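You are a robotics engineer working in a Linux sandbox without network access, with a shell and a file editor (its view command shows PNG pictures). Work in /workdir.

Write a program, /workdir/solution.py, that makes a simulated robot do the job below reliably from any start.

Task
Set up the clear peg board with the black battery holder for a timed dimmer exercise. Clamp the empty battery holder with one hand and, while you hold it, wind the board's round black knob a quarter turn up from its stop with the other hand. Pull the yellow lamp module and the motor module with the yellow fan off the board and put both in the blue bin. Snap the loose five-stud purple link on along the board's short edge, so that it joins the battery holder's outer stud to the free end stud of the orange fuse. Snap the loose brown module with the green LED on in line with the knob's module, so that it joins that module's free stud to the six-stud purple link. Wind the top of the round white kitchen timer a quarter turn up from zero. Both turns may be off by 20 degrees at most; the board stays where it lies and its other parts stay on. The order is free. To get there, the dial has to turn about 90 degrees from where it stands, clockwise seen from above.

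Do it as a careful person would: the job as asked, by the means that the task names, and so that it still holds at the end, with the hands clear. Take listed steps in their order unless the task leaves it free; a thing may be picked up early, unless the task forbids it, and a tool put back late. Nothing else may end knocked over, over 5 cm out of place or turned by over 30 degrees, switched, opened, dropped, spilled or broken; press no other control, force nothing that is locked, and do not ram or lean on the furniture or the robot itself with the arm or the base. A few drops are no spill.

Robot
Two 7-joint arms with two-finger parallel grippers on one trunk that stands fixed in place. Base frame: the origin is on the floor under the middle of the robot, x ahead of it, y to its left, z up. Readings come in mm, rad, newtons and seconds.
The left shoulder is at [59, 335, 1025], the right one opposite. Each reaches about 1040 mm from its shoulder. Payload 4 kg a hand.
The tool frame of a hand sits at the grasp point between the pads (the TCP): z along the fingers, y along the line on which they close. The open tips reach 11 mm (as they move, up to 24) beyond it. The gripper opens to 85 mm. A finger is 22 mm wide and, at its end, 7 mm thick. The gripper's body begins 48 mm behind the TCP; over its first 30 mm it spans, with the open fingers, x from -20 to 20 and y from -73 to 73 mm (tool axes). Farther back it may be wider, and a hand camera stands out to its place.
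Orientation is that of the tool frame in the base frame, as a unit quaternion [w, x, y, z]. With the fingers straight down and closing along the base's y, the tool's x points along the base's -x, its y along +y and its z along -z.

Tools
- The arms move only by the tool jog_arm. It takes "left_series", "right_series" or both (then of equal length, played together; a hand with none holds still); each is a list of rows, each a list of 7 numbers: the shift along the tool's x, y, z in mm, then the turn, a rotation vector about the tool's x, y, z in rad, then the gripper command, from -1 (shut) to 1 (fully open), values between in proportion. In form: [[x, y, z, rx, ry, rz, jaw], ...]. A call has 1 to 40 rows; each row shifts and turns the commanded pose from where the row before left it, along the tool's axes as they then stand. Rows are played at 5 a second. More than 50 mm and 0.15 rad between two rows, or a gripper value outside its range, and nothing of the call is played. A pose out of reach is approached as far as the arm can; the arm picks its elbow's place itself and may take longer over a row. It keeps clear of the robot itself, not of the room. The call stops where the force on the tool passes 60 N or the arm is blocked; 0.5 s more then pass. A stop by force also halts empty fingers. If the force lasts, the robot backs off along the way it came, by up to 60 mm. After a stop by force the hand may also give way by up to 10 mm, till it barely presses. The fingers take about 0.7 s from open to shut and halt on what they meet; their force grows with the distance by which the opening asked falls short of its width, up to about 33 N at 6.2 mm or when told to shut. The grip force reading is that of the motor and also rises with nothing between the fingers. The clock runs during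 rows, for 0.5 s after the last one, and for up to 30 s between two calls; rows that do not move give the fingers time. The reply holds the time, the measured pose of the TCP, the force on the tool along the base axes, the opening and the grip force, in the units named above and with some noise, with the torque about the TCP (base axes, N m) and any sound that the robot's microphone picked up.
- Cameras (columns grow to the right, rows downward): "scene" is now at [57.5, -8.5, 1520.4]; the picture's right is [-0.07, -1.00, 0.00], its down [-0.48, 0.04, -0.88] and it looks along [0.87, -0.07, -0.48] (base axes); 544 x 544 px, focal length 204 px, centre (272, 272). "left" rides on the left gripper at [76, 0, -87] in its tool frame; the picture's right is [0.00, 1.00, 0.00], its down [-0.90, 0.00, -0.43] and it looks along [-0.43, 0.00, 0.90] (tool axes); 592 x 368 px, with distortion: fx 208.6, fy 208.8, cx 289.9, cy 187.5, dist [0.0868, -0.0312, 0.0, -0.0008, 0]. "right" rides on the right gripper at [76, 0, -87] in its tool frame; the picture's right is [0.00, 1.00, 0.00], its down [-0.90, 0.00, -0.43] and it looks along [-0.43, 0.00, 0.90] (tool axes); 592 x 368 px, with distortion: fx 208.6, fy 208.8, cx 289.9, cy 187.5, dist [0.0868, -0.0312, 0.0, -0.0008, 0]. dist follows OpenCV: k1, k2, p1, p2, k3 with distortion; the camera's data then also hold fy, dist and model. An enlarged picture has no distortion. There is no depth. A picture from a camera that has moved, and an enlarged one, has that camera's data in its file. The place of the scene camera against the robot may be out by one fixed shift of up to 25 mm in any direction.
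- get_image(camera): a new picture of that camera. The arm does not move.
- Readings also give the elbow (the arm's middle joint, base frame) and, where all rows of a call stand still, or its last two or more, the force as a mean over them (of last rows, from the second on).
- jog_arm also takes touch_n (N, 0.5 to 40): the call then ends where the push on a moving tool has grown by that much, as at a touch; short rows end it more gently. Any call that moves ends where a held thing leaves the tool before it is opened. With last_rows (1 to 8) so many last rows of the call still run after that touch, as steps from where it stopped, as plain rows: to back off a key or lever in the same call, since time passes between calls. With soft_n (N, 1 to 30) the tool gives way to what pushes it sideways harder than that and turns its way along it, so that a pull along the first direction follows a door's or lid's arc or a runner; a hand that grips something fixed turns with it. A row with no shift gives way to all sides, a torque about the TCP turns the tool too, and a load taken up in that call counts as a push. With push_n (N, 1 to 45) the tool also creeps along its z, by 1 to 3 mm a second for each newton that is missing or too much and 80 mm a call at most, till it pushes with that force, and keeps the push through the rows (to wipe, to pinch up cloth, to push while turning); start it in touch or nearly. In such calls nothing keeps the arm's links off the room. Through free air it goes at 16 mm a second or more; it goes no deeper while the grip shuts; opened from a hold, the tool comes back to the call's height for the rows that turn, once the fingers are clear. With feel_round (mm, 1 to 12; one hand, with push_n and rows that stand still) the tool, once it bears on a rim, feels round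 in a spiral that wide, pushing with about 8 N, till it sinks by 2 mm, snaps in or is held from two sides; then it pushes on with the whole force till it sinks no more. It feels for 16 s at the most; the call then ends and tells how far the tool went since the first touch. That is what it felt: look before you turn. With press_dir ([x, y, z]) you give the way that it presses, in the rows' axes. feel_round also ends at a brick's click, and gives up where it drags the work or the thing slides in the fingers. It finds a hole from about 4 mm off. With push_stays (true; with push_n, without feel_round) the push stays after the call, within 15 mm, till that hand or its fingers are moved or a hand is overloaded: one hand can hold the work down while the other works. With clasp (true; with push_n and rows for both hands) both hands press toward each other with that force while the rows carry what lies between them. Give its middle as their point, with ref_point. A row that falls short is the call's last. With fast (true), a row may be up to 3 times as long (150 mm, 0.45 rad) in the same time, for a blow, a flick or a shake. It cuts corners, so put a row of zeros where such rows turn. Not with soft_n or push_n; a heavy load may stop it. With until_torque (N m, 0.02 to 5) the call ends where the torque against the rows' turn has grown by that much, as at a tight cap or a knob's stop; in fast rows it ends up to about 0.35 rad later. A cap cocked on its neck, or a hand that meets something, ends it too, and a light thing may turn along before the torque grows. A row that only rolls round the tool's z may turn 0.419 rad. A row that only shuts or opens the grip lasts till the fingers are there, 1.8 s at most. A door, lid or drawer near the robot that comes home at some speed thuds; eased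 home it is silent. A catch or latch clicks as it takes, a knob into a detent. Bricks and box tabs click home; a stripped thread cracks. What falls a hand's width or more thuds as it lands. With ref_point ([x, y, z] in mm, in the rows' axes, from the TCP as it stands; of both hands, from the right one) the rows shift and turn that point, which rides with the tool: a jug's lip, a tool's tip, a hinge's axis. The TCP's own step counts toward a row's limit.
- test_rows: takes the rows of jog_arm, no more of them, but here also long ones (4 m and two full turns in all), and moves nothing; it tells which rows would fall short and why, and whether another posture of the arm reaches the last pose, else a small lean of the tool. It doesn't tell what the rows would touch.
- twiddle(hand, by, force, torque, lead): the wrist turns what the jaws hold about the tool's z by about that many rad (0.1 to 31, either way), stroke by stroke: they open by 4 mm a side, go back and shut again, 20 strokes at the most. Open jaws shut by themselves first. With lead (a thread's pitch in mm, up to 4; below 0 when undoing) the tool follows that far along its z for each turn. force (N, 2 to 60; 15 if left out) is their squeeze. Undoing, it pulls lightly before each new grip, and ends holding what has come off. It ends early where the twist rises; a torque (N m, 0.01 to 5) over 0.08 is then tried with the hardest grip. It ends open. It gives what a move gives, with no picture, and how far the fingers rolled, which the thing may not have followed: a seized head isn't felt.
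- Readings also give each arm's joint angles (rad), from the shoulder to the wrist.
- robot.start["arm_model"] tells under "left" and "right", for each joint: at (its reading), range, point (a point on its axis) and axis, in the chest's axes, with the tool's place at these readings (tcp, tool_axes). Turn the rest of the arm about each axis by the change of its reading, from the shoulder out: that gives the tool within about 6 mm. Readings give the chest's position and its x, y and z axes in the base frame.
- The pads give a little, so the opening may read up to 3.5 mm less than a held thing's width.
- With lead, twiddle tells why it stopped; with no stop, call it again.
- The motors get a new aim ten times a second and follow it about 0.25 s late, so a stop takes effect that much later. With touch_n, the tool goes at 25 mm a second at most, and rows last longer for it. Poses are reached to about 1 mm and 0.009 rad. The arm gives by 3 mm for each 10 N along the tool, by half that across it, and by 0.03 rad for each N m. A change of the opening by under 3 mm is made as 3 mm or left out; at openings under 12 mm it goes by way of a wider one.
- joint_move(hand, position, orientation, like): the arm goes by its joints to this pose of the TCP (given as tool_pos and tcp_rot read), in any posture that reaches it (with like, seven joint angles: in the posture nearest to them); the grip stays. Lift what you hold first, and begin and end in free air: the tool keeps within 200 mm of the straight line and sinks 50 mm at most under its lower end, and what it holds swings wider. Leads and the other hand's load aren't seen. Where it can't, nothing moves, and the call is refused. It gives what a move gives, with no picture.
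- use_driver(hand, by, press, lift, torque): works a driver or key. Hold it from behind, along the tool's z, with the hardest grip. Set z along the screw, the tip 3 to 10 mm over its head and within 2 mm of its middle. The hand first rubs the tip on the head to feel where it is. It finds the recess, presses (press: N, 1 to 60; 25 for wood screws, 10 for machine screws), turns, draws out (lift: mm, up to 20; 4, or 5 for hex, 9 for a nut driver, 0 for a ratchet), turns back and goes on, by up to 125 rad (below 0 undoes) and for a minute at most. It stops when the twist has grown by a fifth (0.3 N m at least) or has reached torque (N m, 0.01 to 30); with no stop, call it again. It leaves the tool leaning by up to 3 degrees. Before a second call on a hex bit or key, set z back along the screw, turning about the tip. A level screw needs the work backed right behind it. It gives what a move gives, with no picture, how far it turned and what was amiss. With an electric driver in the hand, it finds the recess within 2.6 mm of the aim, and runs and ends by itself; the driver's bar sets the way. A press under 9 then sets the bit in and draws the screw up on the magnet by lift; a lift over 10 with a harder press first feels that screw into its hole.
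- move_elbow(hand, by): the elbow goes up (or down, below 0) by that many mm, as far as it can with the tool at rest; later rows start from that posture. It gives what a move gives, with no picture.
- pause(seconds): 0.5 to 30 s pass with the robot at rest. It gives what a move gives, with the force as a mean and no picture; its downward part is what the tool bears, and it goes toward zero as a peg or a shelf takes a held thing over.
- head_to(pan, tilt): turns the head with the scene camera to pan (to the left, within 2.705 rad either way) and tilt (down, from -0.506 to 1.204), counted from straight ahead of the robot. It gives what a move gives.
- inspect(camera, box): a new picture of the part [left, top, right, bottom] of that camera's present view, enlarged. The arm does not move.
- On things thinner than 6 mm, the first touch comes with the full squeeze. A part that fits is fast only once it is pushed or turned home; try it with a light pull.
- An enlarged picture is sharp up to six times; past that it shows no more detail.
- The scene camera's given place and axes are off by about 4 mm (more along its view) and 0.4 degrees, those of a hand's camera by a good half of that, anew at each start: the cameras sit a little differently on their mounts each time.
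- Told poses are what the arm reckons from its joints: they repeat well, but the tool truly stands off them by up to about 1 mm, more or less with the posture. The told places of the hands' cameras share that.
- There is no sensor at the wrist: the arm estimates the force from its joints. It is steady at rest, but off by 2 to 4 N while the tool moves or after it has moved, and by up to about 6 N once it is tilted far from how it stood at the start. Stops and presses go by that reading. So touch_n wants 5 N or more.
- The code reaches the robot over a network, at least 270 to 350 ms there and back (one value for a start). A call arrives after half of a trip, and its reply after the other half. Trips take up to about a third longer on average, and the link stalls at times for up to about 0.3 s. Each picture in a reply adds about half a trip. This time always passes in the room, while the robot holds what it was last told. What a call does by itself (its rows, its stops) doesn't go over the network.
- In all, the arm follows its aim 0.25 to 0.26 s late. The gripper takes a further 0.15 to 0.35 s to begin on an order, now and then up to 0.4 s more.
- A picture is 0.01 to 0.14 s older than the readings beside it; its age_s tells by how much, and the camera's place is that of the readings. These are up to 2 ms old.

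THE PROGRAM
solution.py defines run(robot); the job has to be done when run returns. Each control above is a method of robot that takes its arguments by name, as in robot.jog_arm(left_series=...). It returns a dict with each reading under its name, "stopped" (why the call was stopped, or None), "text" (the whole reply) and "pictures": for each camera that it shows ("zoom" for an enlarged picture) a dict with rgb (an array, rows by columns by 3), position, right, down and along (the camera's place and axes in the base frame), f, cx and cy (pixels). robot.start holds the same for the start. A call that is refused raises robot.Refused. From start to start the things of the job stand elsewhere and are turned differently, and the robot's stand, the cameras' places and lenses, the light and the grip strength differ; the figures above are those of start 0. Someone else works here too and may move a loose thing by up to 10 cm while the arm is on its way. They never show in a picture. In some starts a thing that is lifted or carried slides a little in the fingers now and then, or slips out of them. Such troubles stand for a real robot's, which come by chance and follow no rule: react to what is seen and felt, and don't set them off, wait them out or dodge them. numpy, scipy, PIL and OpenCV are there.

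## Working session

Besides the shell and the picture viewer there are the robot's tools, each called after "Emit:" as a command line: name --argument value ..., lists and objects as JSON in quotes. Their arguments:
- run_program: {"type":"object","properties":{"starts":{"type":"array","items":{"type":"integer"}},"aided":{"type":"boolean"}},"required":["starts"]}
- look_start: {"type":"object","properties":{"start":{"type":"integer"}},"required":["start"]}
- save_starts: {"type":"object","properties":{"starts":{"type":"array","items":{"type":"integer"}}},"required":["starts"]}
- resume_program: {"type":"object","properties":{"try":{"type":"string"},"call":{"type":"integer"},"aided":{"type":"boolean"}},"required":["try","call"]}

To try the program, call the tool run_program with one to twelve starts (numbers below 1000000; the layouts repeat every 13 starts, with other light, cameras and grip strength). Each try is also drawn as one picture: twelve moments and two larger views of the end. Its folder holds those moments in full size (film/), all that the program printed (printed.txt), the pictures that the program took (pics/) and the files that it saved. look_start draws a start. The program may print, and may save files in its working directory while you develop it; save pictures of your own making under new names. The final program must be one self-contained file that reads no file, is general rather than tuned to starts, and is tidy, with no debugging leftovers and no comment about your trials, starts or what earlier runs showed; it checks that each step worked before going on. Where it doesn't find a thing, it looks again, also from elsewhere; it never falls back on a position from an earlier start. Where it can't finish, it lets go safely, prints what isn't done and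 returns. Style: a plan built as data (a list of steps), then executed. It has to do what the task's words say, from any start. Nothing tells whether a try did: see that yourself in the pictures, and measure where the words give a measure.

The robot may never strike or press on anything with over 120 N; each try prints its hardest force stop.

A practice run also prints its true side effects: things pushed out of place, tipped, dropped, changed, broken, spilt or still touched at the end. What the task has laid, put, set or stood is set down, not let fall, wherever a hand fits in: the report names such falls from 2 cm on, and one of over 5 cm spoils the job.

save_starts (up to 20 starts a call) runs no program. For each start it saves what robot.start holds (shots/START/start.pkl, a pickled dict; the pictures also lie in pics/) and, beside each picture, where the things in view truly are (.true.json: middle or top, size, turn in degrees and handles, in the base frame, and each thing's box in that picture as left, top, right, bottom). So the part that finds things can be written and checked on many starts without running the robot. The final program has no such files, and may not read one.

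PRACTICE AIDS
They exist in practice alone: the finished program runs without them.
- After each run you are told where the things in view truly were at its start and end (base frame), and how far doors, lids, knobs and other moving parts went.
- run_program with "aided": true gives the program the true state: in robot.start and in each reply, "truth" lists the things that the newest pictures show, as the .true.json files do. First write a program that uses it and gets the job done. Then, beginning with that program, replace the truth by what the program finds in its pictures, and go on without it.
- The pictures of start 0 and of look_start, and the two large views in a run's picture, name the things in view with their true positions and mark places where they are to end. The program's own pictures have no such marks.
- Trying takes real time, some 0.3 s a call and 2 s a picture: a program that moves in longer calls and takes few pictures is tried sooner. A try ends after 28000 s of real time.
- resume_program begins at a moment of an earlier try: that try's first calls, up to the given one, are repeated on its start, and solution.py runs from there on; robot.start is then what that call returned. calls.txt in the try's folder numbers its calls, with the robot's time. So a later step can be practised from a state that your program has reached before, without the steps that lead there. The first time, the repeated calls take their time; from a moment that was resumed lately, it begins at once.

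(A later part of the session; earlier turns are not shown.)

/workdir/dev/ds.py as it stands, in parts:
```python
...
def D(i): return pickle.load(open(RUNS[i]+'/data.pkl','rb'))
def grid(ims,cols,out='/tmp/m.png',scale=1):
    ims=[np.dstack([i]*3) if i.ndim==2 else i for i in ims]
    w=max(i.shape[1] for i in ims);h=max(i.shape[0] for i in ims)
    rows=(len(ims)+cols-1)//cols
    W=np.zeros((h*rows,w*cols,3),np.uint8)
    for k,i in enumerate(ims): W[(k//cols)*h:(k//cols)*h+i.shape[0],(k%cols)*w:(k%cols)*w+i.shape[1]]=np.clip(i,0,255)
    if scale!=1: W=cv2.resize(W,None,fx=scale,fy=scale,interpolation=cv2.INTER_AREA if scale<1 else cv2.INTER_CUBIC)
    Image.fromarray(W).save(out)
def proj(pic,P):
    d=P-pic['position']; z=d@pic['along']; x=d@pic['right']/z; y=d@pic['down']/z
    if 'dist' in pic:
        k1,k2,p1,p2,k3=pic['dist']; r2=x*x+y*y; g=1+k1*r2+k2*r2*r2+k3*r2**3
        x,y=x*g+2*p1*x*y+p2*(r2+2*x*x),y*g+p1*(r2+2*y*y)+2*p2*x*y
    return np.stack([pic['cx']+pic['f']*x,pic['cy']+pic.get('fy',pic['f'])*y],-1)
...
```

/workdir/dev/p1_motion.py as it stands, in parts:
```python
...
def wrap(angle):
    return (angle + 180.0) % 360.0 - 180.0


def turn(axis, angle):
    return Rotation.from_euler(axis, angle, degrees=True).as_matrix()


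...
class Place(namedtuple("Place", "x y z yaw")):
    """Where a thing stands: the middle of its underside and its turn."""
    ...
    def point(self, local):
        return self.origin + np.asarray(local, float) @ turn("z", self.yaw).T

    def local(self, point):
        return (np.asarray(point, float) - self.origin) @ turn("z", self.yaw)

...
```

View /tmp/m.png

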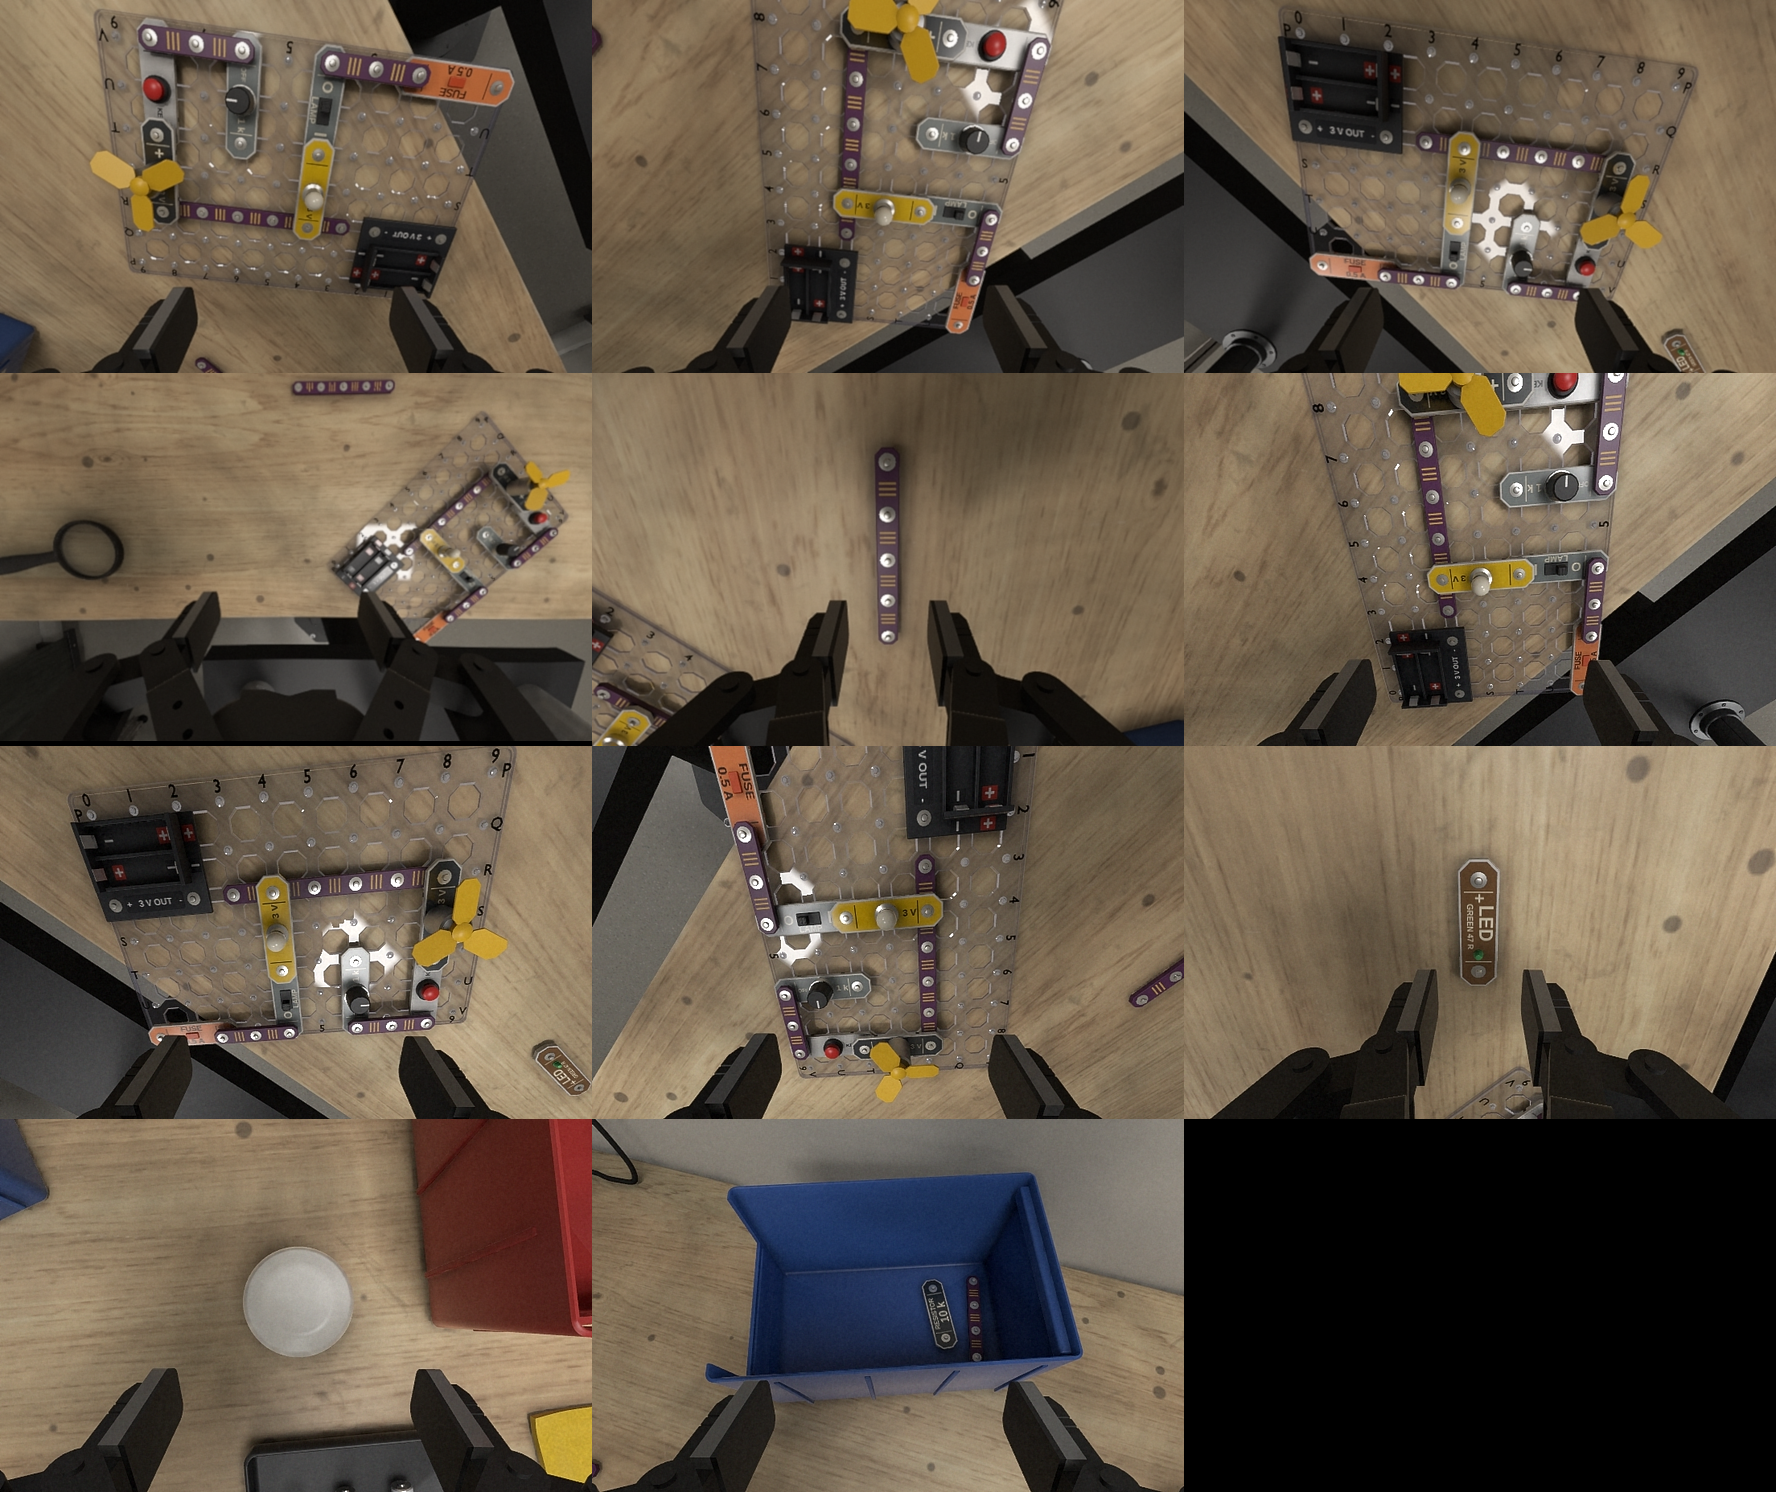

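```bash
cd /workdir/dev; python3 -c "
from ds import *
ims=[]
for i in range(13):
    d=D(i); c=np.array(d['T']['dial']['centre'],float); c[2]=935
    best=None
    for s in d['shots'][4:7]:
        u,v=proj(s['pic'],c); m=min(u,v,544-u,544-v)
        if best is None or m>best[0]: best=(m,s['pic'],int(u),int(v))
    m,p,u,v=best; im=cv2.resize(np.pad(p['rgb'],((50,50),(50,50),(0,0)))[v:v+100,u:u+100],None,fx=3,fy=3,interpolation=cv2.INTER_CUBIC)
    cv2.putText(im,'%d %s'%(i,d['T'].get('kitchen timer',{}).get('yaw')),(5,25),0,0.7,(255,255,0),2); ims.append(im)
grid(ims,5)
"; ls /workdir/runs/014_start6/ /workdir/runs/015_start6 /workdir/runs/015_start6/pics
```

```text
/workdir/runs/014_start6/:
calls.txt
film
film.png
pics
printed.txt
solution.py
t2.pkl
t2.png

/workdir/runs/015_start6:
calls.txt
film
film.png
pics
printed.txt
solution.py
t2.pkl
t2.png
ts0.pkl
ts0.png

/workdir/runs/015_start6/pics:
000_left.json
000_left.png
000_right.json
000_right.png
000_scene.json
000_scene.png
004_right.json
004_right.png
008_scene.json
008_scene.png
009_zoom.json
009_zoom.png
011_right.json
011_right.png
014_right.json
014_right.png
019_right.json
019_right.png
024_right.json
024_right.png
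027_right.json
027_right.png
032_right.json
032_right.png
037_right.json
037_right.png
040_right.json
040_right.png
045_right.json
045_right.png
050_right.json
050_right.png
053_right.json
053_right.png
058_right.json
058_right.png
063_right.json
063_right.png
066_right.json
066_right.png
071_right.json
071_right.png
076_right.json
076_right.png
079_right.json
079_right.png
082_right.json
082_right.png
083_zoom.json
083_zoom.png
```

View /tmp/m.png

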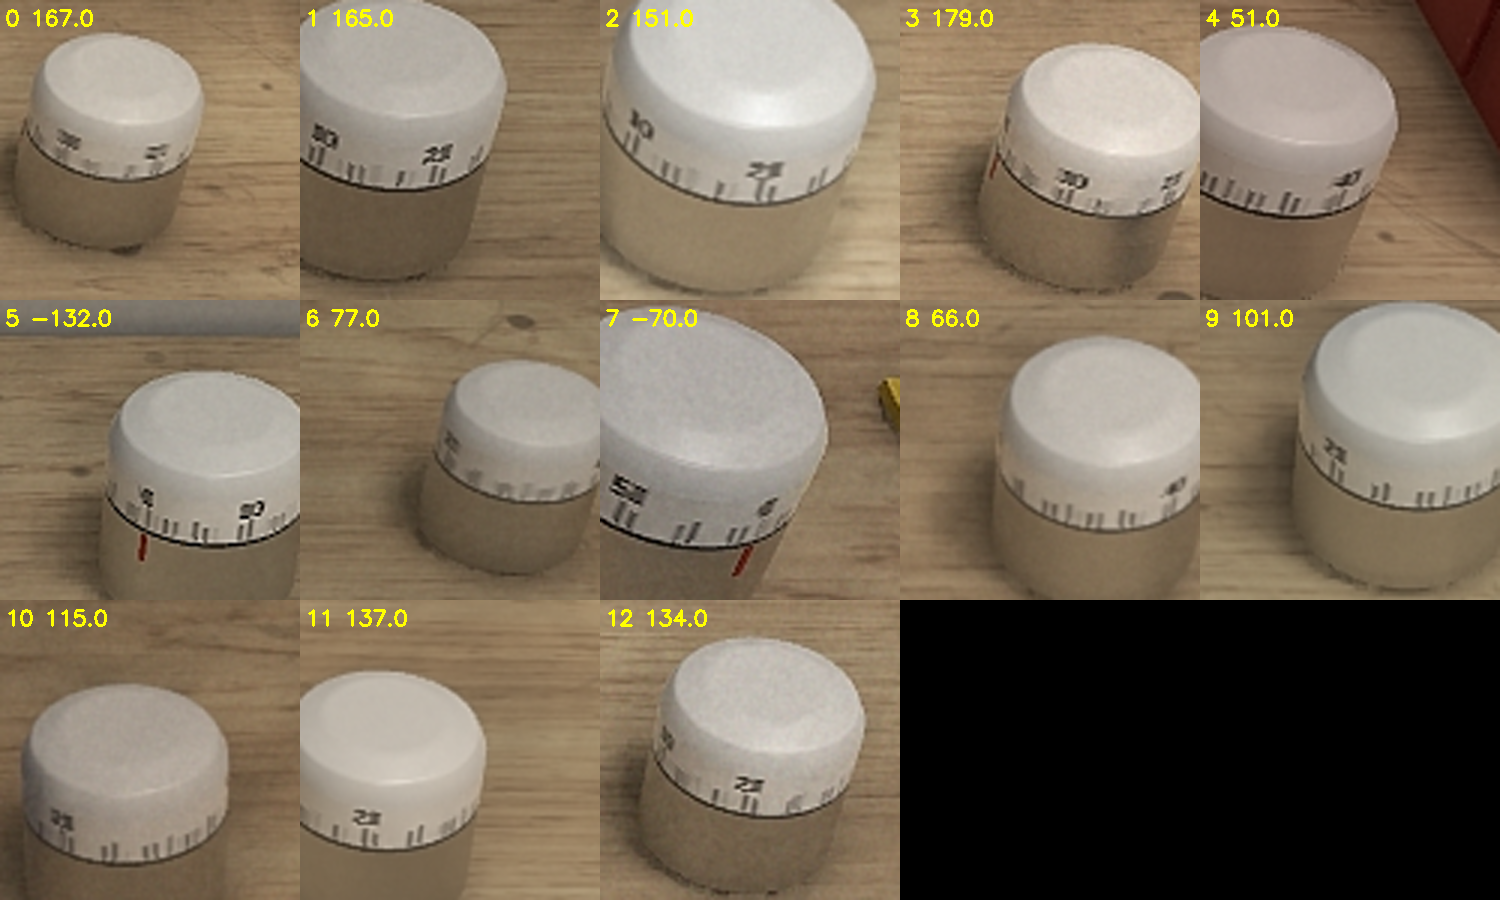

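```bash
cd /workdir/dev; cat > /tmp/col.py <<'E'
import sys; sys.path.insert(0,'/workdir/dev')
from ds import *
exec(open('/workdir/dev/p1_motion.py').read())
from collections import defaultdict
S=defaultdict(list)
def samp(pic,P):
    uv=proj(pic,np.array(P,float)).astype(np.float32); H,W=pic['rgb'].shape[:2]
    if (uv<3).any() or (uv[:,0]>W-3).any() or (uv[:,1]>H-60).any(): return None
    return np.median(cv2.remap(pic['rgb'],uv[None,:,0]-.5,uv[None,:,1]-.5,1)[0],0)
def rectp(B,x,y,z): return B.point([[a,b,z] for a in np.linspace(*x,7) for b in np.linspace(*y,7)])
for i in range(13):
    d=D(i); T=d['T']; b=T['practice board']; B=Place(*b['centre'][:2],900,b['yaw'])
    for s in d['shots']:
        p=s['pic']; L={}
        if s['tag']=='board':
            L=dict(purple=rectp(B,(20,80),(24,32),12),orange=rectp(B,(-118,-85),(-92,-76),12),yellow=rectp(B,(-21,-7),(-22,-12),19),black=rectp(B,(-130,-66),(20,36),12),red=rectp(B,(96,100),(-58,-54),22),board=rectp(B,(-120,-40),(-60,0),5),fan=rectp(B,(96,100),(5,25),50),grey=rectp(B,(34,50),(-44,-36),12))
        if s['tag']=='green led modulez':
            M=Place(*T['green led module']['centre'][:2],900,0); L=dict(brown=rectp(M,(-8,8),(-22,22),7),wood=rectp(M,(20,60),(-30,30),0))
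        if s['tag']=='dialz':
            M=Place(*T['dial']['centre'][:2],900,0); L=dict(white=rectp(M,(-15,15),(-15,15),61))
        if s['tag']=='spares binz':
            M=Place(*T['spares bin']['centre'][:2],900,T['spares bin']['yaw']); L=dict(blue=rectp(M,(-50,50),(-80,20),4))
        for k,P in L.items():
            c=samp(p,P)
            if c is not None: S[k].append(c)
        if s['tag']=='tile': S['tilemed'].append(np.median(p['rgb'][200:400].reshape(-1,3),0)) if p['f']>800 else 0
for k,v in S.items():
    v=np.array(v); hsv=cv2.cvtColor(v[None].astype(np.float32)/255,cv2.COLOR_RGB2HSV)[0]
    l=np.log(v+8); q=[0,5,50,95,100]
    print('%-7s n=%3d'%(k,len(v)),'r/g',np.percentile(l[:,0]-l[:,1],q).round(2),'b/g',np.percentile(l[:,2]-l[:,1],q).round(2),'max',np.percentile(v.max(1),q).round())
E
python3 /tmp/col.py
```

```text
tilemed n= 69 r/g [0.12 0.13 0.16 0.2  0.2 ] b/g [-0.73 -0.31 -0.25 -0.19  0.05] max [ 91. 113. 137. 161. 165.]
purple  n= 78 r/g [0.15 0.15 0.24 0.42 0.45] b/g [-0.21 -0.1   0.09  0.28  0.34] max [ 47.  64.  86. 128. 140.]
orange  n= 41 r/g [0.33 0.45 0.51 0.58 0.64] b/g [-0.55 -0.54 -0.47 -0.37 -0.12] max [108. 116. 154. 188. 191.]
yellow  n= 78 r/g [0.06 0.12 0.21 0.25 0.28] b/g [-1.99 -1.77 -1.46 -0.32 -0.18] max [102. 111. 148. 185. 220.]
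board   n= 48 r/g [0.08 0.09 0.14 0.18 0.19] b/g [-0.22 -0.21 -0.18 -0.15 -0.14] max [ 83.  84. 115. 141. 150.]
fan     n= 57 r/g [0.13 0.2  0.24 0.29 0.32] b/g [-1.63 -1.43 -1.25 -0.76 -0.18] max [ 40. 107. 176. 210. 220.]
grey    n= 78 r/g [-0.07 -0.05 -0.01  0.04  0.07] b/g [-0.13 -0.08 -0.04  0.    0.01] max [ 51.  63.  90. 185. 197.]
black   n= 42 r/g [-0.04 -0.03  0.01  0.07  0.11] b/g [-0.04 -0.04  0.    0.04  0.06] max [15. 17. 32. 63. 98.]
red     n= 50 r/g [0.23 0.47 0.97 1.23 1.37] b/g [-0.17 -0.15 -0.07 -0.01  0.01] max [ 80.  93. 147. 173. 185.]
blue    n= 13 r/g [-0.34 -0.33 -0.31 -0.25 -0.24] b/g [0.43 0.45 0.5  0.52 0.52] max [ 62.  64.  81.  97. 105.]
brown   n= 13 r/g [0.14 0.14 0.25 0.31 0.32] b/g [-0.39 -0.39 -0.33 -0.26 -0.26] max [ 72.  72.  85. 109. 110.]
wood    n= 13 r/g [0.11 0.11 0.14 0.17 0.18] b/g [-0.25 -0.25 -0.23 -0.22 -0.21] max [106. 107. 122. 146. 156.]
white   n= 13 r/g [0.   0.   0.03 0.05 0.05] b/g [-0.07 -0.06 -0.05 -0.03 -0.02] max [116. 119. 153. 187. 190.]
```

```bash
cd /workdir/dev; cat > p2_vision.py <<'E'


# ---------------------------------------------------------------- pictures

def ramp(values, low, high):
    return np.clip((values - low) / (high - low), 0.0, 1.0)


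def colours(rgb):
    """How well each pixel fits each colour, from 0 to 1."""
    log = np.log(rgb + 8.0)
    red, blue = log[..., 0] - log[..., 1], log[..., 2] - log[..., 1]
    bright = rgb.max(axis=-1)
    neutral = ramp(np.hypot(red - 0.02, blue + 0.03), 0.19, 0.09)
    return {
        "purple": ramp(red, 0.12, 0.22) * ramp(blue, -0.10, 0.03) * ramp(red - blue, 0.6, 0.4),
        "orange": ramp(red, 0.30, 0.42) * ramp(blue, -0.18, -0.30) * ramp(bright, 80, 110),
        "brown": ramp(red, 0.20, 0.28) * ramp(blue, -0.22, -0.32) * ramp(blue, -0.8, -0.6) * ramp(bright, 140, 115),
        "yellow": ramp(blue, -0.55, -0.8) * ramp(red, 0.45, 0.35),
        "green": ramp(red, -0.05, -0.2) * ramp(blue, -0.05, -0.15),
        "blue": ramp(blue - red, 0.2, 0.4),
        "red": ramp(red, 0.45, 0.65) * ramp(blue, -0.35, -0.25),
        "black": ramp(bright, 75, 50) * neutral,
        "white": ramp(bright, 75, 100) * neutral,
    }


class View:
    """An undistorted picture; `mount` corrects the told place and axes of its camera."""

    def __init__(self, picture, mount):
        self.picture = picture
        self.rgb = picture["rgb"].astype(np.float32)
        told = np.column_stack([picture[name] for name in ("right", "down", "along")])
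        self.position = picture["position"] + told @ mount[:3]
        self.axes = told @ Rotation.from_rotvec(mount[3:], degrees=True).as_matrix()

    def pixels(self, points):
        seen = (np.asarray(points, float) - self.position) @ self.axes
        centre = [self.picture["cx"] - 0.5, self.picture["cy"] - 0.5]
        return self.picture["f"] * seen[..., :2] / np.maximum(seen[..., 2:], 1.0) + centre

    def meet(self, pixels, height):
        """Where the rays through the pixels meet a level."""
        flat = (np.asarray(pixels, float) + 0.5 - [self.picture["cx"], self.picture["cy"]]) / self.picture["f"]
        rays = flat @ self.axes[:, :2].T + self.axes[:, 2]
        return self.position + rays * ((height - self.position[2]) / rays[..., 2])[..., None]

    def sample(self, points):
        """The colours at a sheet of points, and how far inside the picture each lies."""
        at = self.pixels(points).astype(np.float32)
        inside = np.minimum(at, np.array(self.rgb.shape[1::-1], np.float32) - 1 - at).min(axis=-1)
        return cv2.remap(self.rgb, at, None, cv2.INTER_LINEAR, borderMode=cv2.BORDER_REPLICATE), inside


def sheet(place, half_x, half_y, height, step):
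    """A level grid of points about a place; columns run along its x, rows along its y."""
    x, y = np.meshgrid(*(step * np.arange(-(half // step), half // step + 1) for half in (half_x, half_y)))
    return place.point(np.stack([x, y, np.full_like(x, height, dtype=float)], axis=-1))


def mosaic(views, points):
    """The colours at a sheet of points, each from the view that has it best."""
    rgb = np.zeros(points.shape, np.float32)
    best = np.zeros(points.shape[:2], np.float32)
    for view in views:
        sampled, inside = view.sample(points)
        better = inside > best
        rgb[better], best[better] = sampled[better], inside[better]
    return rgb, best > 0


def match(views, pattern, around, half, step, yaws, known=None):
    """The place near `around` that best fits a colour pattern, and its score up to 1."""
    points = sheet(around._replace(yaw=0.0), *half, pattern.height, step)
    rgb, free = mosaic(views, points)
    if known:
        free &= ~known(points)
    maps = {name: (fit * free).astype(np.float32) for name, fit in colours(rgb).items()}
    outlines = [np.array([[x0, y0], [x1, y0], [x1, y1], [x0, y1]]) / step for _, _, x0, x1, y0, y1 in pattern.patches]
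    radius = int(max(np.linalg.norm(outline, axis=1).max() for outline in outlines)) + 2
    best = -np.inf, None
    for yaw in yaws:
        kernels = {}
        for (colour, weight, *_), outline in zip(pattern.patches, outlines):
            patch = np.zeros((2 * radius + 1,) * 2, np.float32)
            corners = outline @ turn("z", yaw)[:2, :2].T + radius
            cv2.fillConvexPoly(patch, np.rint(corners * 16).astype(np.int32), 1.0, shift=4)
            kernels[colour] = kernels.get(colour, 0) + patch * (weight / patch.sum())
        scores = sum(cv2.filter2D(maps[colour], -1, kernel, borderType=cv2.BORDER_CONSTANT)
                     for colour, kernel in kernels.items())
        index = np.unravel_index(np.argmax(scores), scores.shape)
        if scores[index] > best[0]:
            best = float(scores[index]), Place(*points[index][:2], around.z, wrap(yaw))
    return best


def find(views, pattern, around, half, known=None):
    """Match a pattern in every turn, then more finely about the best place."""
    _, place = match(views, pattern, around, half, 3.0, np.arange(0.0, pattern.turns, 6.0), known)
    size = max(abs(edge) for patch in pattern.patches for edge in patch[2:]) * 1.3 + 15
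    return match(views, pattern, place, (size, size), 1.5, place.yaw + np.arange(-4.5, 5.0, 1.5), known)


def stud_pixel(view, point, within):
    """The pixel of the bright round stud near a point, or None."""
    step, radius = 0.4, 14
    points = sheet(Place(*point, 0.0), *[within + radius * step + 1.0] * 2, 0.0, step)
    rgb, inside = view.sample(points)
    if inside[tuple(np.array(inside.shape) // 2)] < 8:
        return None
    pale = cv2.GaussianBlur(np.log(rgb.min(axis=-1) + 20.0), (0, 0), 1.0)
    down, right = np.gradient(pale / step)
    size = np.hypot(right, down) + 0.06
    y, x = np.mgrid[-radius:radius + 1, -radius:radius + 1].astype(np.float32) * step
    distance = np.hypot(x, y) + 1e-6
    ring = np.exp(-0.5 * ((distance - STUD_RADIUS) / 0.4) ** 2)
    ring /= -ring.sum() * distance
    scores = (cv2.matchTemplate(right / size, ring * x, cv2.TM_CCORR)
              + cv2.matchTemplate(down / size, ring * y, cv2.TM_CCORR))
    row, column = np.unravel_index(np.argmax(scores), scores.shape)
    if scores[row, column] < 0.35 or not (0 < row < len(scores) - 1 and 0 < column < len(scores) - 1):
        return None
    peak = scores[row - 1:row + 2, column - 1:column + 2]
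    fine = [0.5 * (a - c) / (a - 2 * b + c) * step for a, b, c in (peak[1], peak[:, 1])]
    return view.pixels(points[row + radius, column + radius] + [*fine, 0.0])


def sight_studs(view, place, studs, within):
    """Those of the studs that show in the view, and their pixels."""
    found = [(stud, stud_pixel(view, place.point(stud), within)) for stud in studs]
    found = [pair for pair in found if pair[1] is not None]
    return (np.reshape([stud for stud, _ in found], (-1, 3)), np.reshape([pixel for _, pixel in found], (-1, 2)))


def stud_errors(view, place, studs, pixels):
    points = place.point(studs)
    return (view.meet(pixels, points[:, 2]) - points)[:, :2]


def fit_studs(view, place, studs, least):
    """The place refined on its studs, or None if fewer than `least` agree."""
    for within in (5.0, 2.5):
        seen = sight_studs(view, place, studs, within)
        if len(seen[0]) < least:
            return None
        x, y, yaw = least_squares(lambda v: stud_errors(view, Place(v[0], v[1], place.z, v[2]), *seen).ravel(),
                                  [place.x, place.y, place.yaw], loss="cauchy", f_scale=0.7).x
        place = Place(x, y, place.z, yaw)
    agree = np.linalg.norm(stud_errors(view, place, *seen), axis=1) < 1.6
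    return place if agree.sum() >= least else None
E
cat > p0_models.py <<'E'
STUD_RADIUS = 4.3
Pattern = namedtuple("Pattern", "height turns patches")
BOARD = Pattern(14.0, 360, [("purple", 0.2, 0, 84, 22, 34), ("purple", 0.15, -72, -12, -90, -78), ("purple", 0.15, 40, 100, -90, -78),
     ("orange", 0.25, -134, -80, -93, -75), ("black", 0.25, -134, -62, 20, 78)])
LINKP = Pattern(7.0, 180, [("purple", 1.0, -5, 5, -62, 62), ("purple", -0.4, -5, 5, 66, 84), ("purple", -0.4, -5, 5, -84, -66), ("purple",-0.4,12,20,-62,62),("purple",-0.4,-20,-12,-62,62)])
LEDP = Pattern(7.0, 180, [("brown", 1.0, -9, 9, -36, 36), ("white", 0.25, -4, 4, 24, 32), ("white", 0.25, -4, 4, -32, -24), ("green",3,-8,8,-22,22), ("brown",-0.5,14,22,-36,36),("brown",-0.5,-22,-14,-36,36),("white",-0.5,16,24,-36,36),("white",-0.5,-24,-16,-36,36)])
TIMERP = Pattern(58.0, 1, [("white", 1.0, -20, 20, -20, 20), ("white", -0.4, -20, 20, 38, 50), ("white", -0.4, -20, 20, -50, -38), ("white", -0.4, 36, 48, -20, 20)])
BOARD_STUDS = np.array([(-126,28,12),(-70,28,12),(-126,-84,12),(-42,28,12),(14,28,12),(42,28,12),(70,28,12),(42,-28,12),
   (-70,-84,19),(-42,-84,19),(-14,-84,19),(42,-84,19),(70,-84,19),(98,-84,19)],float)
E
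cat > vt.py <<'E'
from ds import *
import time
exec(open('/workdir/dev/p1_motion.py').read()); exec(open('/workdir/dev/p0_models.py').read()); exec(open('/workdir/dev/p2_vision.py').read())
np.set_printoptions(precision=2,suppress=True,linewidth=200)
def TP(d,n):
    t=d['T'][n]; return Place(*t['centre'][:2],900,t.get('yaw',0))
Z=np.zeros(6)
E
cat > /tmp/t1.py <<'E'
import sys; sys.path.insert(0,'/workdir/dev')
from vt import *
for i in range(13):
    d=D(i); V=[View(s['pic'],Z) for s in d['shots'][1:7]]; A=Place(680,0,900,0); t=time.time(); o=[]
    sc,B=find(V,BOARD,A,(400,650))
    def known(P):
        l=B.local(P); return (abs(l[...,0])<135)&(abs(l[...,1])<95)
    for n,p,k in (('practice board',BOARD,None),('five-stud link',LINKP,known),('green led module',LEDP,known),('dial',TIMERP,known)):
        sc,P=find(V,p,A,(400,650),k); T=TP(d,n)
        k2=lambda X:(np.linalg.norm((X-P.origin)[...,:2],axis=-1)<70)|(known(X))
        s2,P2=find(V,p,A,(400,650),k2)
        o.append('%.2f (%.2f) %4.0f %4.0f %4.0f'%(sc,s2,P.x-T.x,P.y-T.y,(P.yaw-T.yaw+90)%180-90))
    print(i,' | '.join(o),'%.1fs'%(time.time()-t))
E
python3 /tmp/t1.py
```

```text
0 0.67 (0.25)   11   11    0 | 0.70 (0.03)   10   12    0 | 0.78 (0.48)   14   14    2 | 1.00 (0.63)    8   10   -4 8.3s
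1 0.67 (0.25)    9   15    0 | 0.77 (0.02)    6   15    0 | 0.93 (0.08)   14   16    2 | 1.00 (0.62)   10   14   -4 6.4s
2 0.62 (0.25)   12    2    0 | 0.73 (0.03)    9   -0    0 | 0.67 (0.16)   13    2    2 | 1.00 (0.62)   12    2   -4 6.4s
3 0.69 (0.32)   -0  -14    0 | 0.70 (0.27)   -4  -20    0 | 0.78 (0.47)    2  -14   -2 | 1.00 (0.62)   -4  -14   -4 6.0s
4 0.67 (0.27)    6   16   -0 | 0.75 (0.03)   -0   16    0 | 0.89 (0.28)    6   20    2 | 1.00 (0.58)   -2   26   -4 5.7s
5 0.71 (0.25)  -17  -16    0 | 0.76 (0.19)  -22  -18    0 | 0.95 (0.25)  -14  -14    2 | 1.00 (0.62)  -24  -18   -4 5.8s
6 0.64 (0.25)   -2  -29   -2 | 0.73 (0.02)   -6  -28    0 | 0.76 (0.40)    2  -25    2 | 1.00 (0.62)   -3  -25   -4 5.8s
7 0.67 (0.24)   -1   20   -1 | 0.73 (0.06)   -4   17    0 | 0.84 (0.04)    2   18   -2 | 0.62 (1.00)  507 -312   -4 6.3s
8 0.62 (0.25)   -2  -20    0 | 0.72 (0.30)   -6  -18    0 | 0.76 (0.37)   -0  -14    2 | 1.00 (0.62)   -9  -17   -4 5.7s
9 0.65 (0.25)    6  -18    0 | 0.73 (0.01)    6  -18    0 | 0.77 (0.08)    8  -17   -2 | 1.00 (0.62)    2  -22   -4 6.3s
10 0.66 (0.24)  -23   10   -2 | 0.69 (0.10)  -24    5    0 | 0.87 (0.15)  -21   10   -2 | 1.00 (0.58)  -32    5   -4 5.7s
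11 0.64 (0.25)  -14   18    0 | 0.68 (0.04)  -18   17    0 | 0.87 (0.19)  -12   22    2 | 1.00 (0.62)  -24   20   -4 6.3s
12 0.67 (0.25)   -5    1    0 | 0.72 (0.03)   -6    2    0 | 0.84 (0.49)   -4    0    2 | 1.00 (0.64)   -5   -1   -4 7.1s
```

```bash
cd /workdir/dev; cat > /tmp/t2.py <<'E'
import sys; sys.path.insert(0,'/workdir/dev')
from vt import *
PAL=dict(purple=(200,0,255),orange=(255,120,0),brown=(130,70,0),yellow=(255,255,0),green=(0,255,0),blue=(0,60,255),red=(255,0,0),black=(60,60,60),white=(255,255,255))
def paint(rgb):
    c=colours(rgb.astype(np.float32)); return sum(c[k][...,None]*np.array(v) for k,v in PAL.items())
ims=[]
for i in (0,12,3):
    d=D(i); ims.append(paint(d['shots'][5]['pic']['rgb']))
for i in (0,12,3):
    d=D(i); s=[s for s in d['shots'] if s['tag']=='green led modulez'][0]; ims.append(paint(s['pic']['rgb']))
grid(ims,3)
E
python3 /tmp/t2.py
```

```text
(no output)
```

View /tmp/m.png

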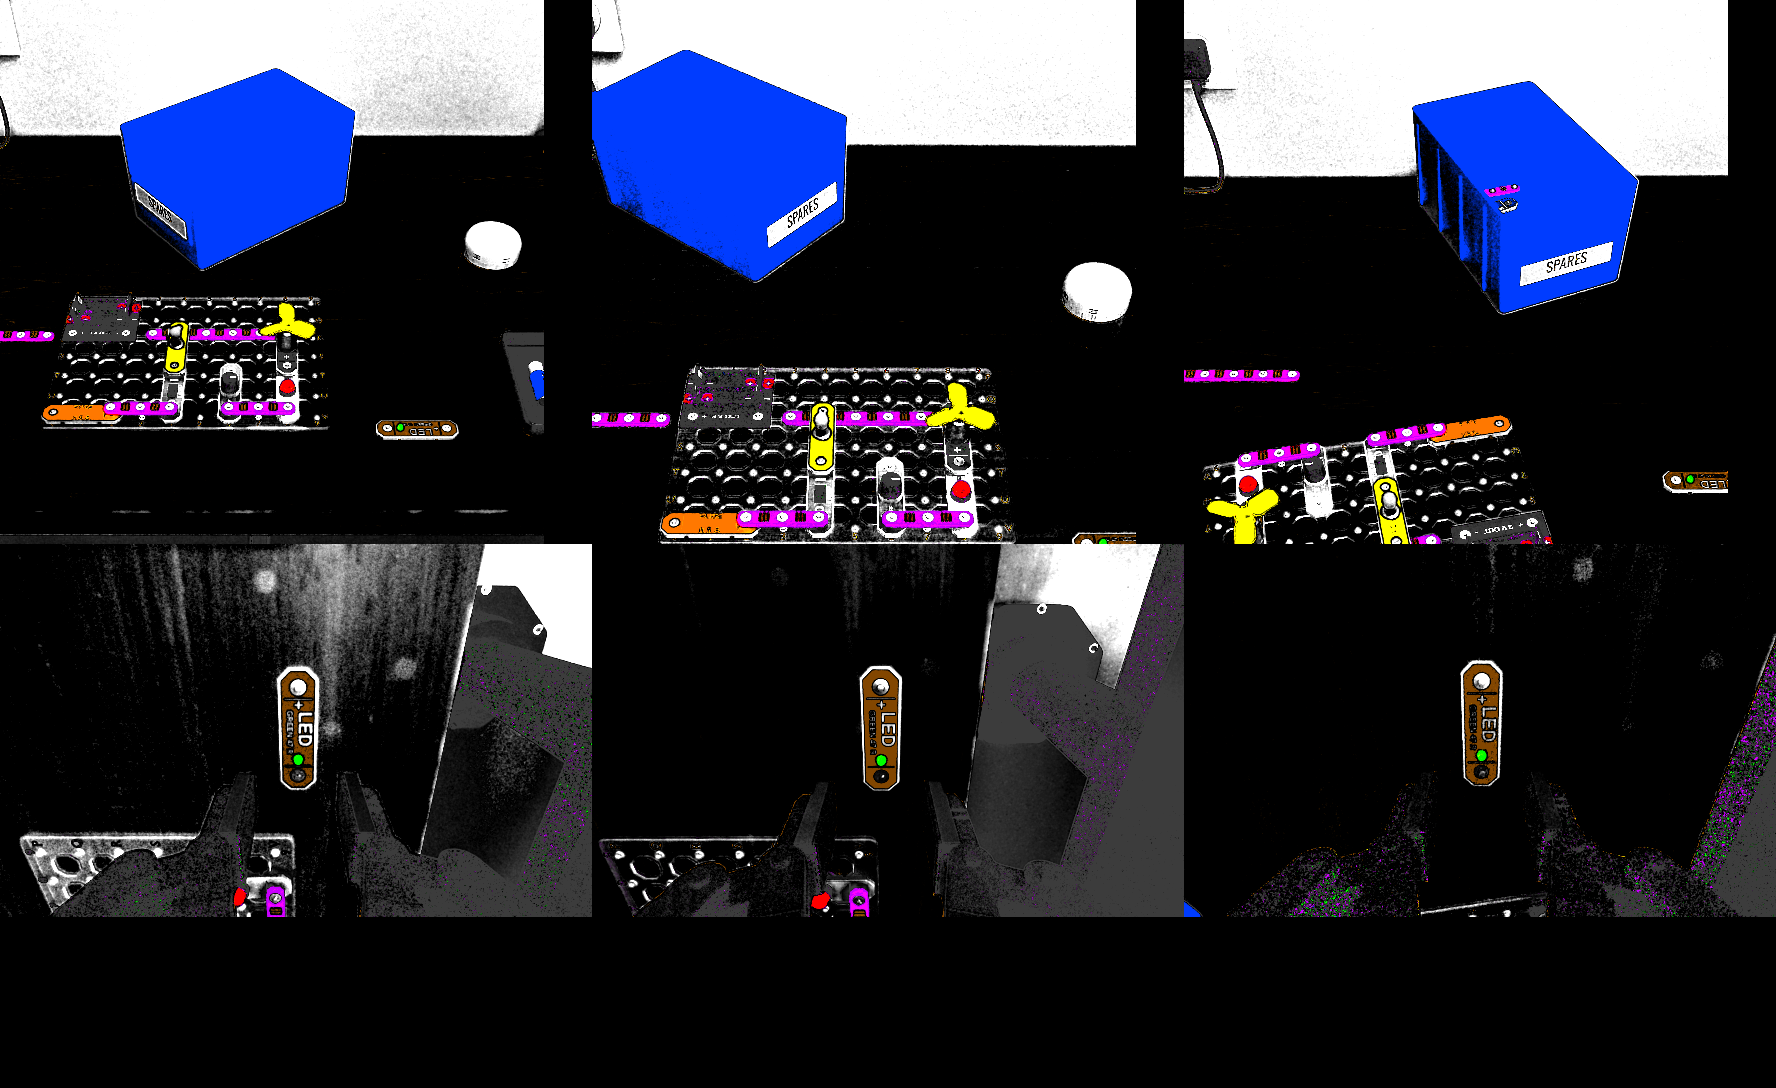

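```bash
cd /workdir/dev; python3 - <<'E'
s=open('p2_vision.py').read()
a=s.index('def colours'); b=s.index('class View')
s=s[:a]+'''def colours(rgb):
    """How well each pixel fits each colour, from 0 to 1."""
    log = np.log(rgb + 8.0)
    red, blue = log[..., 0] - log[..., 1], log[..., 2] - log[..., 1]
    bright = rgb.max(axis=-1)
    lit = ramp(bright, 25, 42)
    neutral = ramp(np.hypot(red - 0.02, blue + 0.03), 0.19, 0.09)
    return {
        "purple": ramp(red, 0.12, 0.22) * ramp(blue, -0.10, 0.03) * ramp(red - blue, 0.6, 0.4) * lit,
        "orange": ramp(red, 0.30, 0.42) * ramp(blue, -0.18, -0.30) * ramp(bright, 70, 100),
        "brown": ramp(red, 0.20, 0.28) * ramp(abs(blue + 0.46), 0.26, 0.14) * ramp(bright, 140, 115) * lit,
        "yellow": ramp(blue, -0.55, -0.8) * ramp(red, 0.45, 0.35),
        "green": ramp(red, -0.05, -0.2) * ramp(blue, -0.05, -0.15) * lit,
        "blue": ramp(blue - red, 0.05, 0.25),
        "red": ramp(red, 0.45, 0.65) * ramp(blue, -0.35, -0.25),
        "black": ramp(bright, 75, 50) * neutral,
        "white": ramp(bright, 70, 95) * neutral,
        "wood": ramp(np.hypot(red - 0.15, blue + 0.26), 0.18, 0.12) * lit,
    }


'''+s[b:]
s=s.replace('''        scores = sum(cv2.filter2D(maps[colour], -1, kernel, borderType=cv2.BORDER_CONSTANT)
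                     for colour, kernel in kernels.items())
''','''        fits = [cv2.filter2D(maps[colour], -1, kernel, borderType=cv2.BORDER_CONSTANT)
                for colour, kernel in kernels.items()]
        scores = np.prod(np.clip(fits, 0.02, 1.0), axis=0) ** (1.0 / len(fits))
''')
open('p2_vision.py','w').write(s)
E
cat > p0_models.py <<'E'
STUD_RADIUS = 4.3
Pattern = namedtuple("Pattern", "height turns patches")
BOARD = Pattern(14.0, 360, [("purple", 0.4, 0, 84, 22, 34), ("purple", 0.3, -72, -12, -90, -78), ("purple", 0.3, 40, 100, -90, -78),
     ("orange", 1, -134, -80, -93, -75), ("black", 1, -134, -62, 20, 78)])
LINKP = Pattern(7.0, 180, [("purple", 1.0, -5, 5, -62, 62), ("purple", -0.4, -5, 5, 66, 84), ("purple", -0.4, -5, 5, -84, -66), ("purple",-0.4,12,20,-62,62),("purple",-0.4,-20,-12,-62,62)])
LEDP = Pattern(7.0, 180, [("brown", 1.4, -9, 9, -36, 36), ("brown",-0.5,14,22,-36,36),("brown",-0.5,-22,-14,-36,36), ("green",40,-9,9,-24,24)])
TIMERP = Pattern(58.0, 1, [("white", 1.0, -20, 20, -20, 20), ("white", -0.4, -20, 20, 38, 50), ("white", -0.4, -20, 20, -50, -38), ("white", -0.4, 36, 48, -20, 20),("wood",0.5,-40,40,38,50),("wood",0.5,-40,40,-50,-38)])
BOARD_STUDS = np.array([(-126,28,12),(-70,28,12),(-126,-84,12),(-42,28,12),(14,28,12),(42,28,12),(70,28,12),(42,-28,12),
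   (-70,-84,19),(-42,-84,19),(-14,-84,19),(42,-84,19),(70,-84,19),(98,-84,19)],float)
E
python3 /tmp/t1.py
cat > /tmp/t3.py <<'E'
import sys; sys.path.insert(0,'/workdir/dev')
from vt import *
ims=[]
for i in (0,4,7):
    d=D(i); B=TP(d,'practice board')
    for s in [s for s in d['shots'] if s['tag']=='board'][::2]:
        v=View(s['pic'],Z)
        for st in BOARD_STUDS:
            P=sheet(Place(*B.point(st),B.yaw),11,11,0,0.2); im,ins=v.sample(P); im=np.clip(im*1.3,0,255).astype(np.uint8).copy()
            px=stud_pixel(v,B.point(st),5.)
            if px is not None:
                l=Place(*B.point(st),B.yaw).local(v.meet(px,B.z+st[2])); cv2.circle(im,(int((l[0]/0.2+54)*16),int((l[1]/0.2+54)*16)),int(STUD_RADIUS/0.2*16),(0,255,0),1,cv2.LINE_AA,4)
            ims.append(im)
grid(ims,14)
E
python3 /tmp/t3.py
```

```text
0 0.70 (0.12)   11   11    0 | 0.69 (0.03)   10   12    0 | 0.70 (0.13)   14   14    0 | 1.00 (0.57)    8   14   -4 5.5s
1 0.70 (0.09)    9   15    0 | 0.71 (0.02)    6   15    0 | 0.81 (0.11)   14   16    0 | 1.00 (0.51)    8   16   -4 6.3s
2 0.66 (0.07)   12    2    0 | 0.73 (0.03)    9   -0    0 | 0.51 (0.09)   13    2    0 | 1.00 (0.51)   12    2   -4 8.6s
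3 0.72 (0.21)   -0  -14    0 | 0.70 (0.23)   -4  -20    0 | 0.67 (0.11)    2  -14    2 | 1.00 (0.54)   -6   -8   -4 8.0s
4 0.71 (0.19)    6   16   -0 | 0.75 (0.03)   -0   16    0 | 0.83 (0.10)    6   20    0 | 1.00 (0.31)   -6   30   -4 6.5s
5 0.73 (0.18)  -17  -14    0 | 0.75 (0.19)  -22  -18    0 | 0.81 (0.11)  -16  -14    0 | 1.00 (0.38)  -24  -18   -4 7.7s
6 0.67 (0.17)   -2  -29   -2 | 0.68 (0.02)   -6  -28    0 | 0.65 (0.12)    2  -24    0 | 1.00 (0.46)   -8  -22   -4 7.0s
7 0.70 (0.08)   -1   20   -1 | 0.72 (0.06)   -4   17    0 | 0.74 (0.11)    0   18    0 | 1.00 (0.47)   -8   30    0 7.8s
8 0.66 (0.08)   -2  -20    0 | 0.71 (0.23)   -6  -18    0 | 0.64 (0.11)   -2  -14    0 | 1.00 (0.57)   -9  -17   -4 6.5s
9 0.69 (0.08)    6  -18    0 | 0.62 (0.02)    6  -18    0 | 0.60 (0.11)    8  -17   -2 | 1.00 (0.50)    2  -22   -4 8.1s
10 0.69 (0.08)  -23   10   -2 | 0.69 (0.10)  -24    5    0 | 0.78 (0.12)  -21   10   -2 | 1.00 (0.28)  -32    5   -4 8.7s
11 0.67 (0.13)  -14   18    0 | 0.68 (0.04)  -18   17    0 | 0.76 (0.13)  -12   22    0 | 1.00 (0.52)  -24   20   -4 8.5s
12 0.70 (0.08)   -5    1    0 | 0.72 (0.02)   -6    2    0 | 0.72 (0.11)   -4    0    0 | 1.00 (0.55)   -5   -1   -4 7.7s
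```

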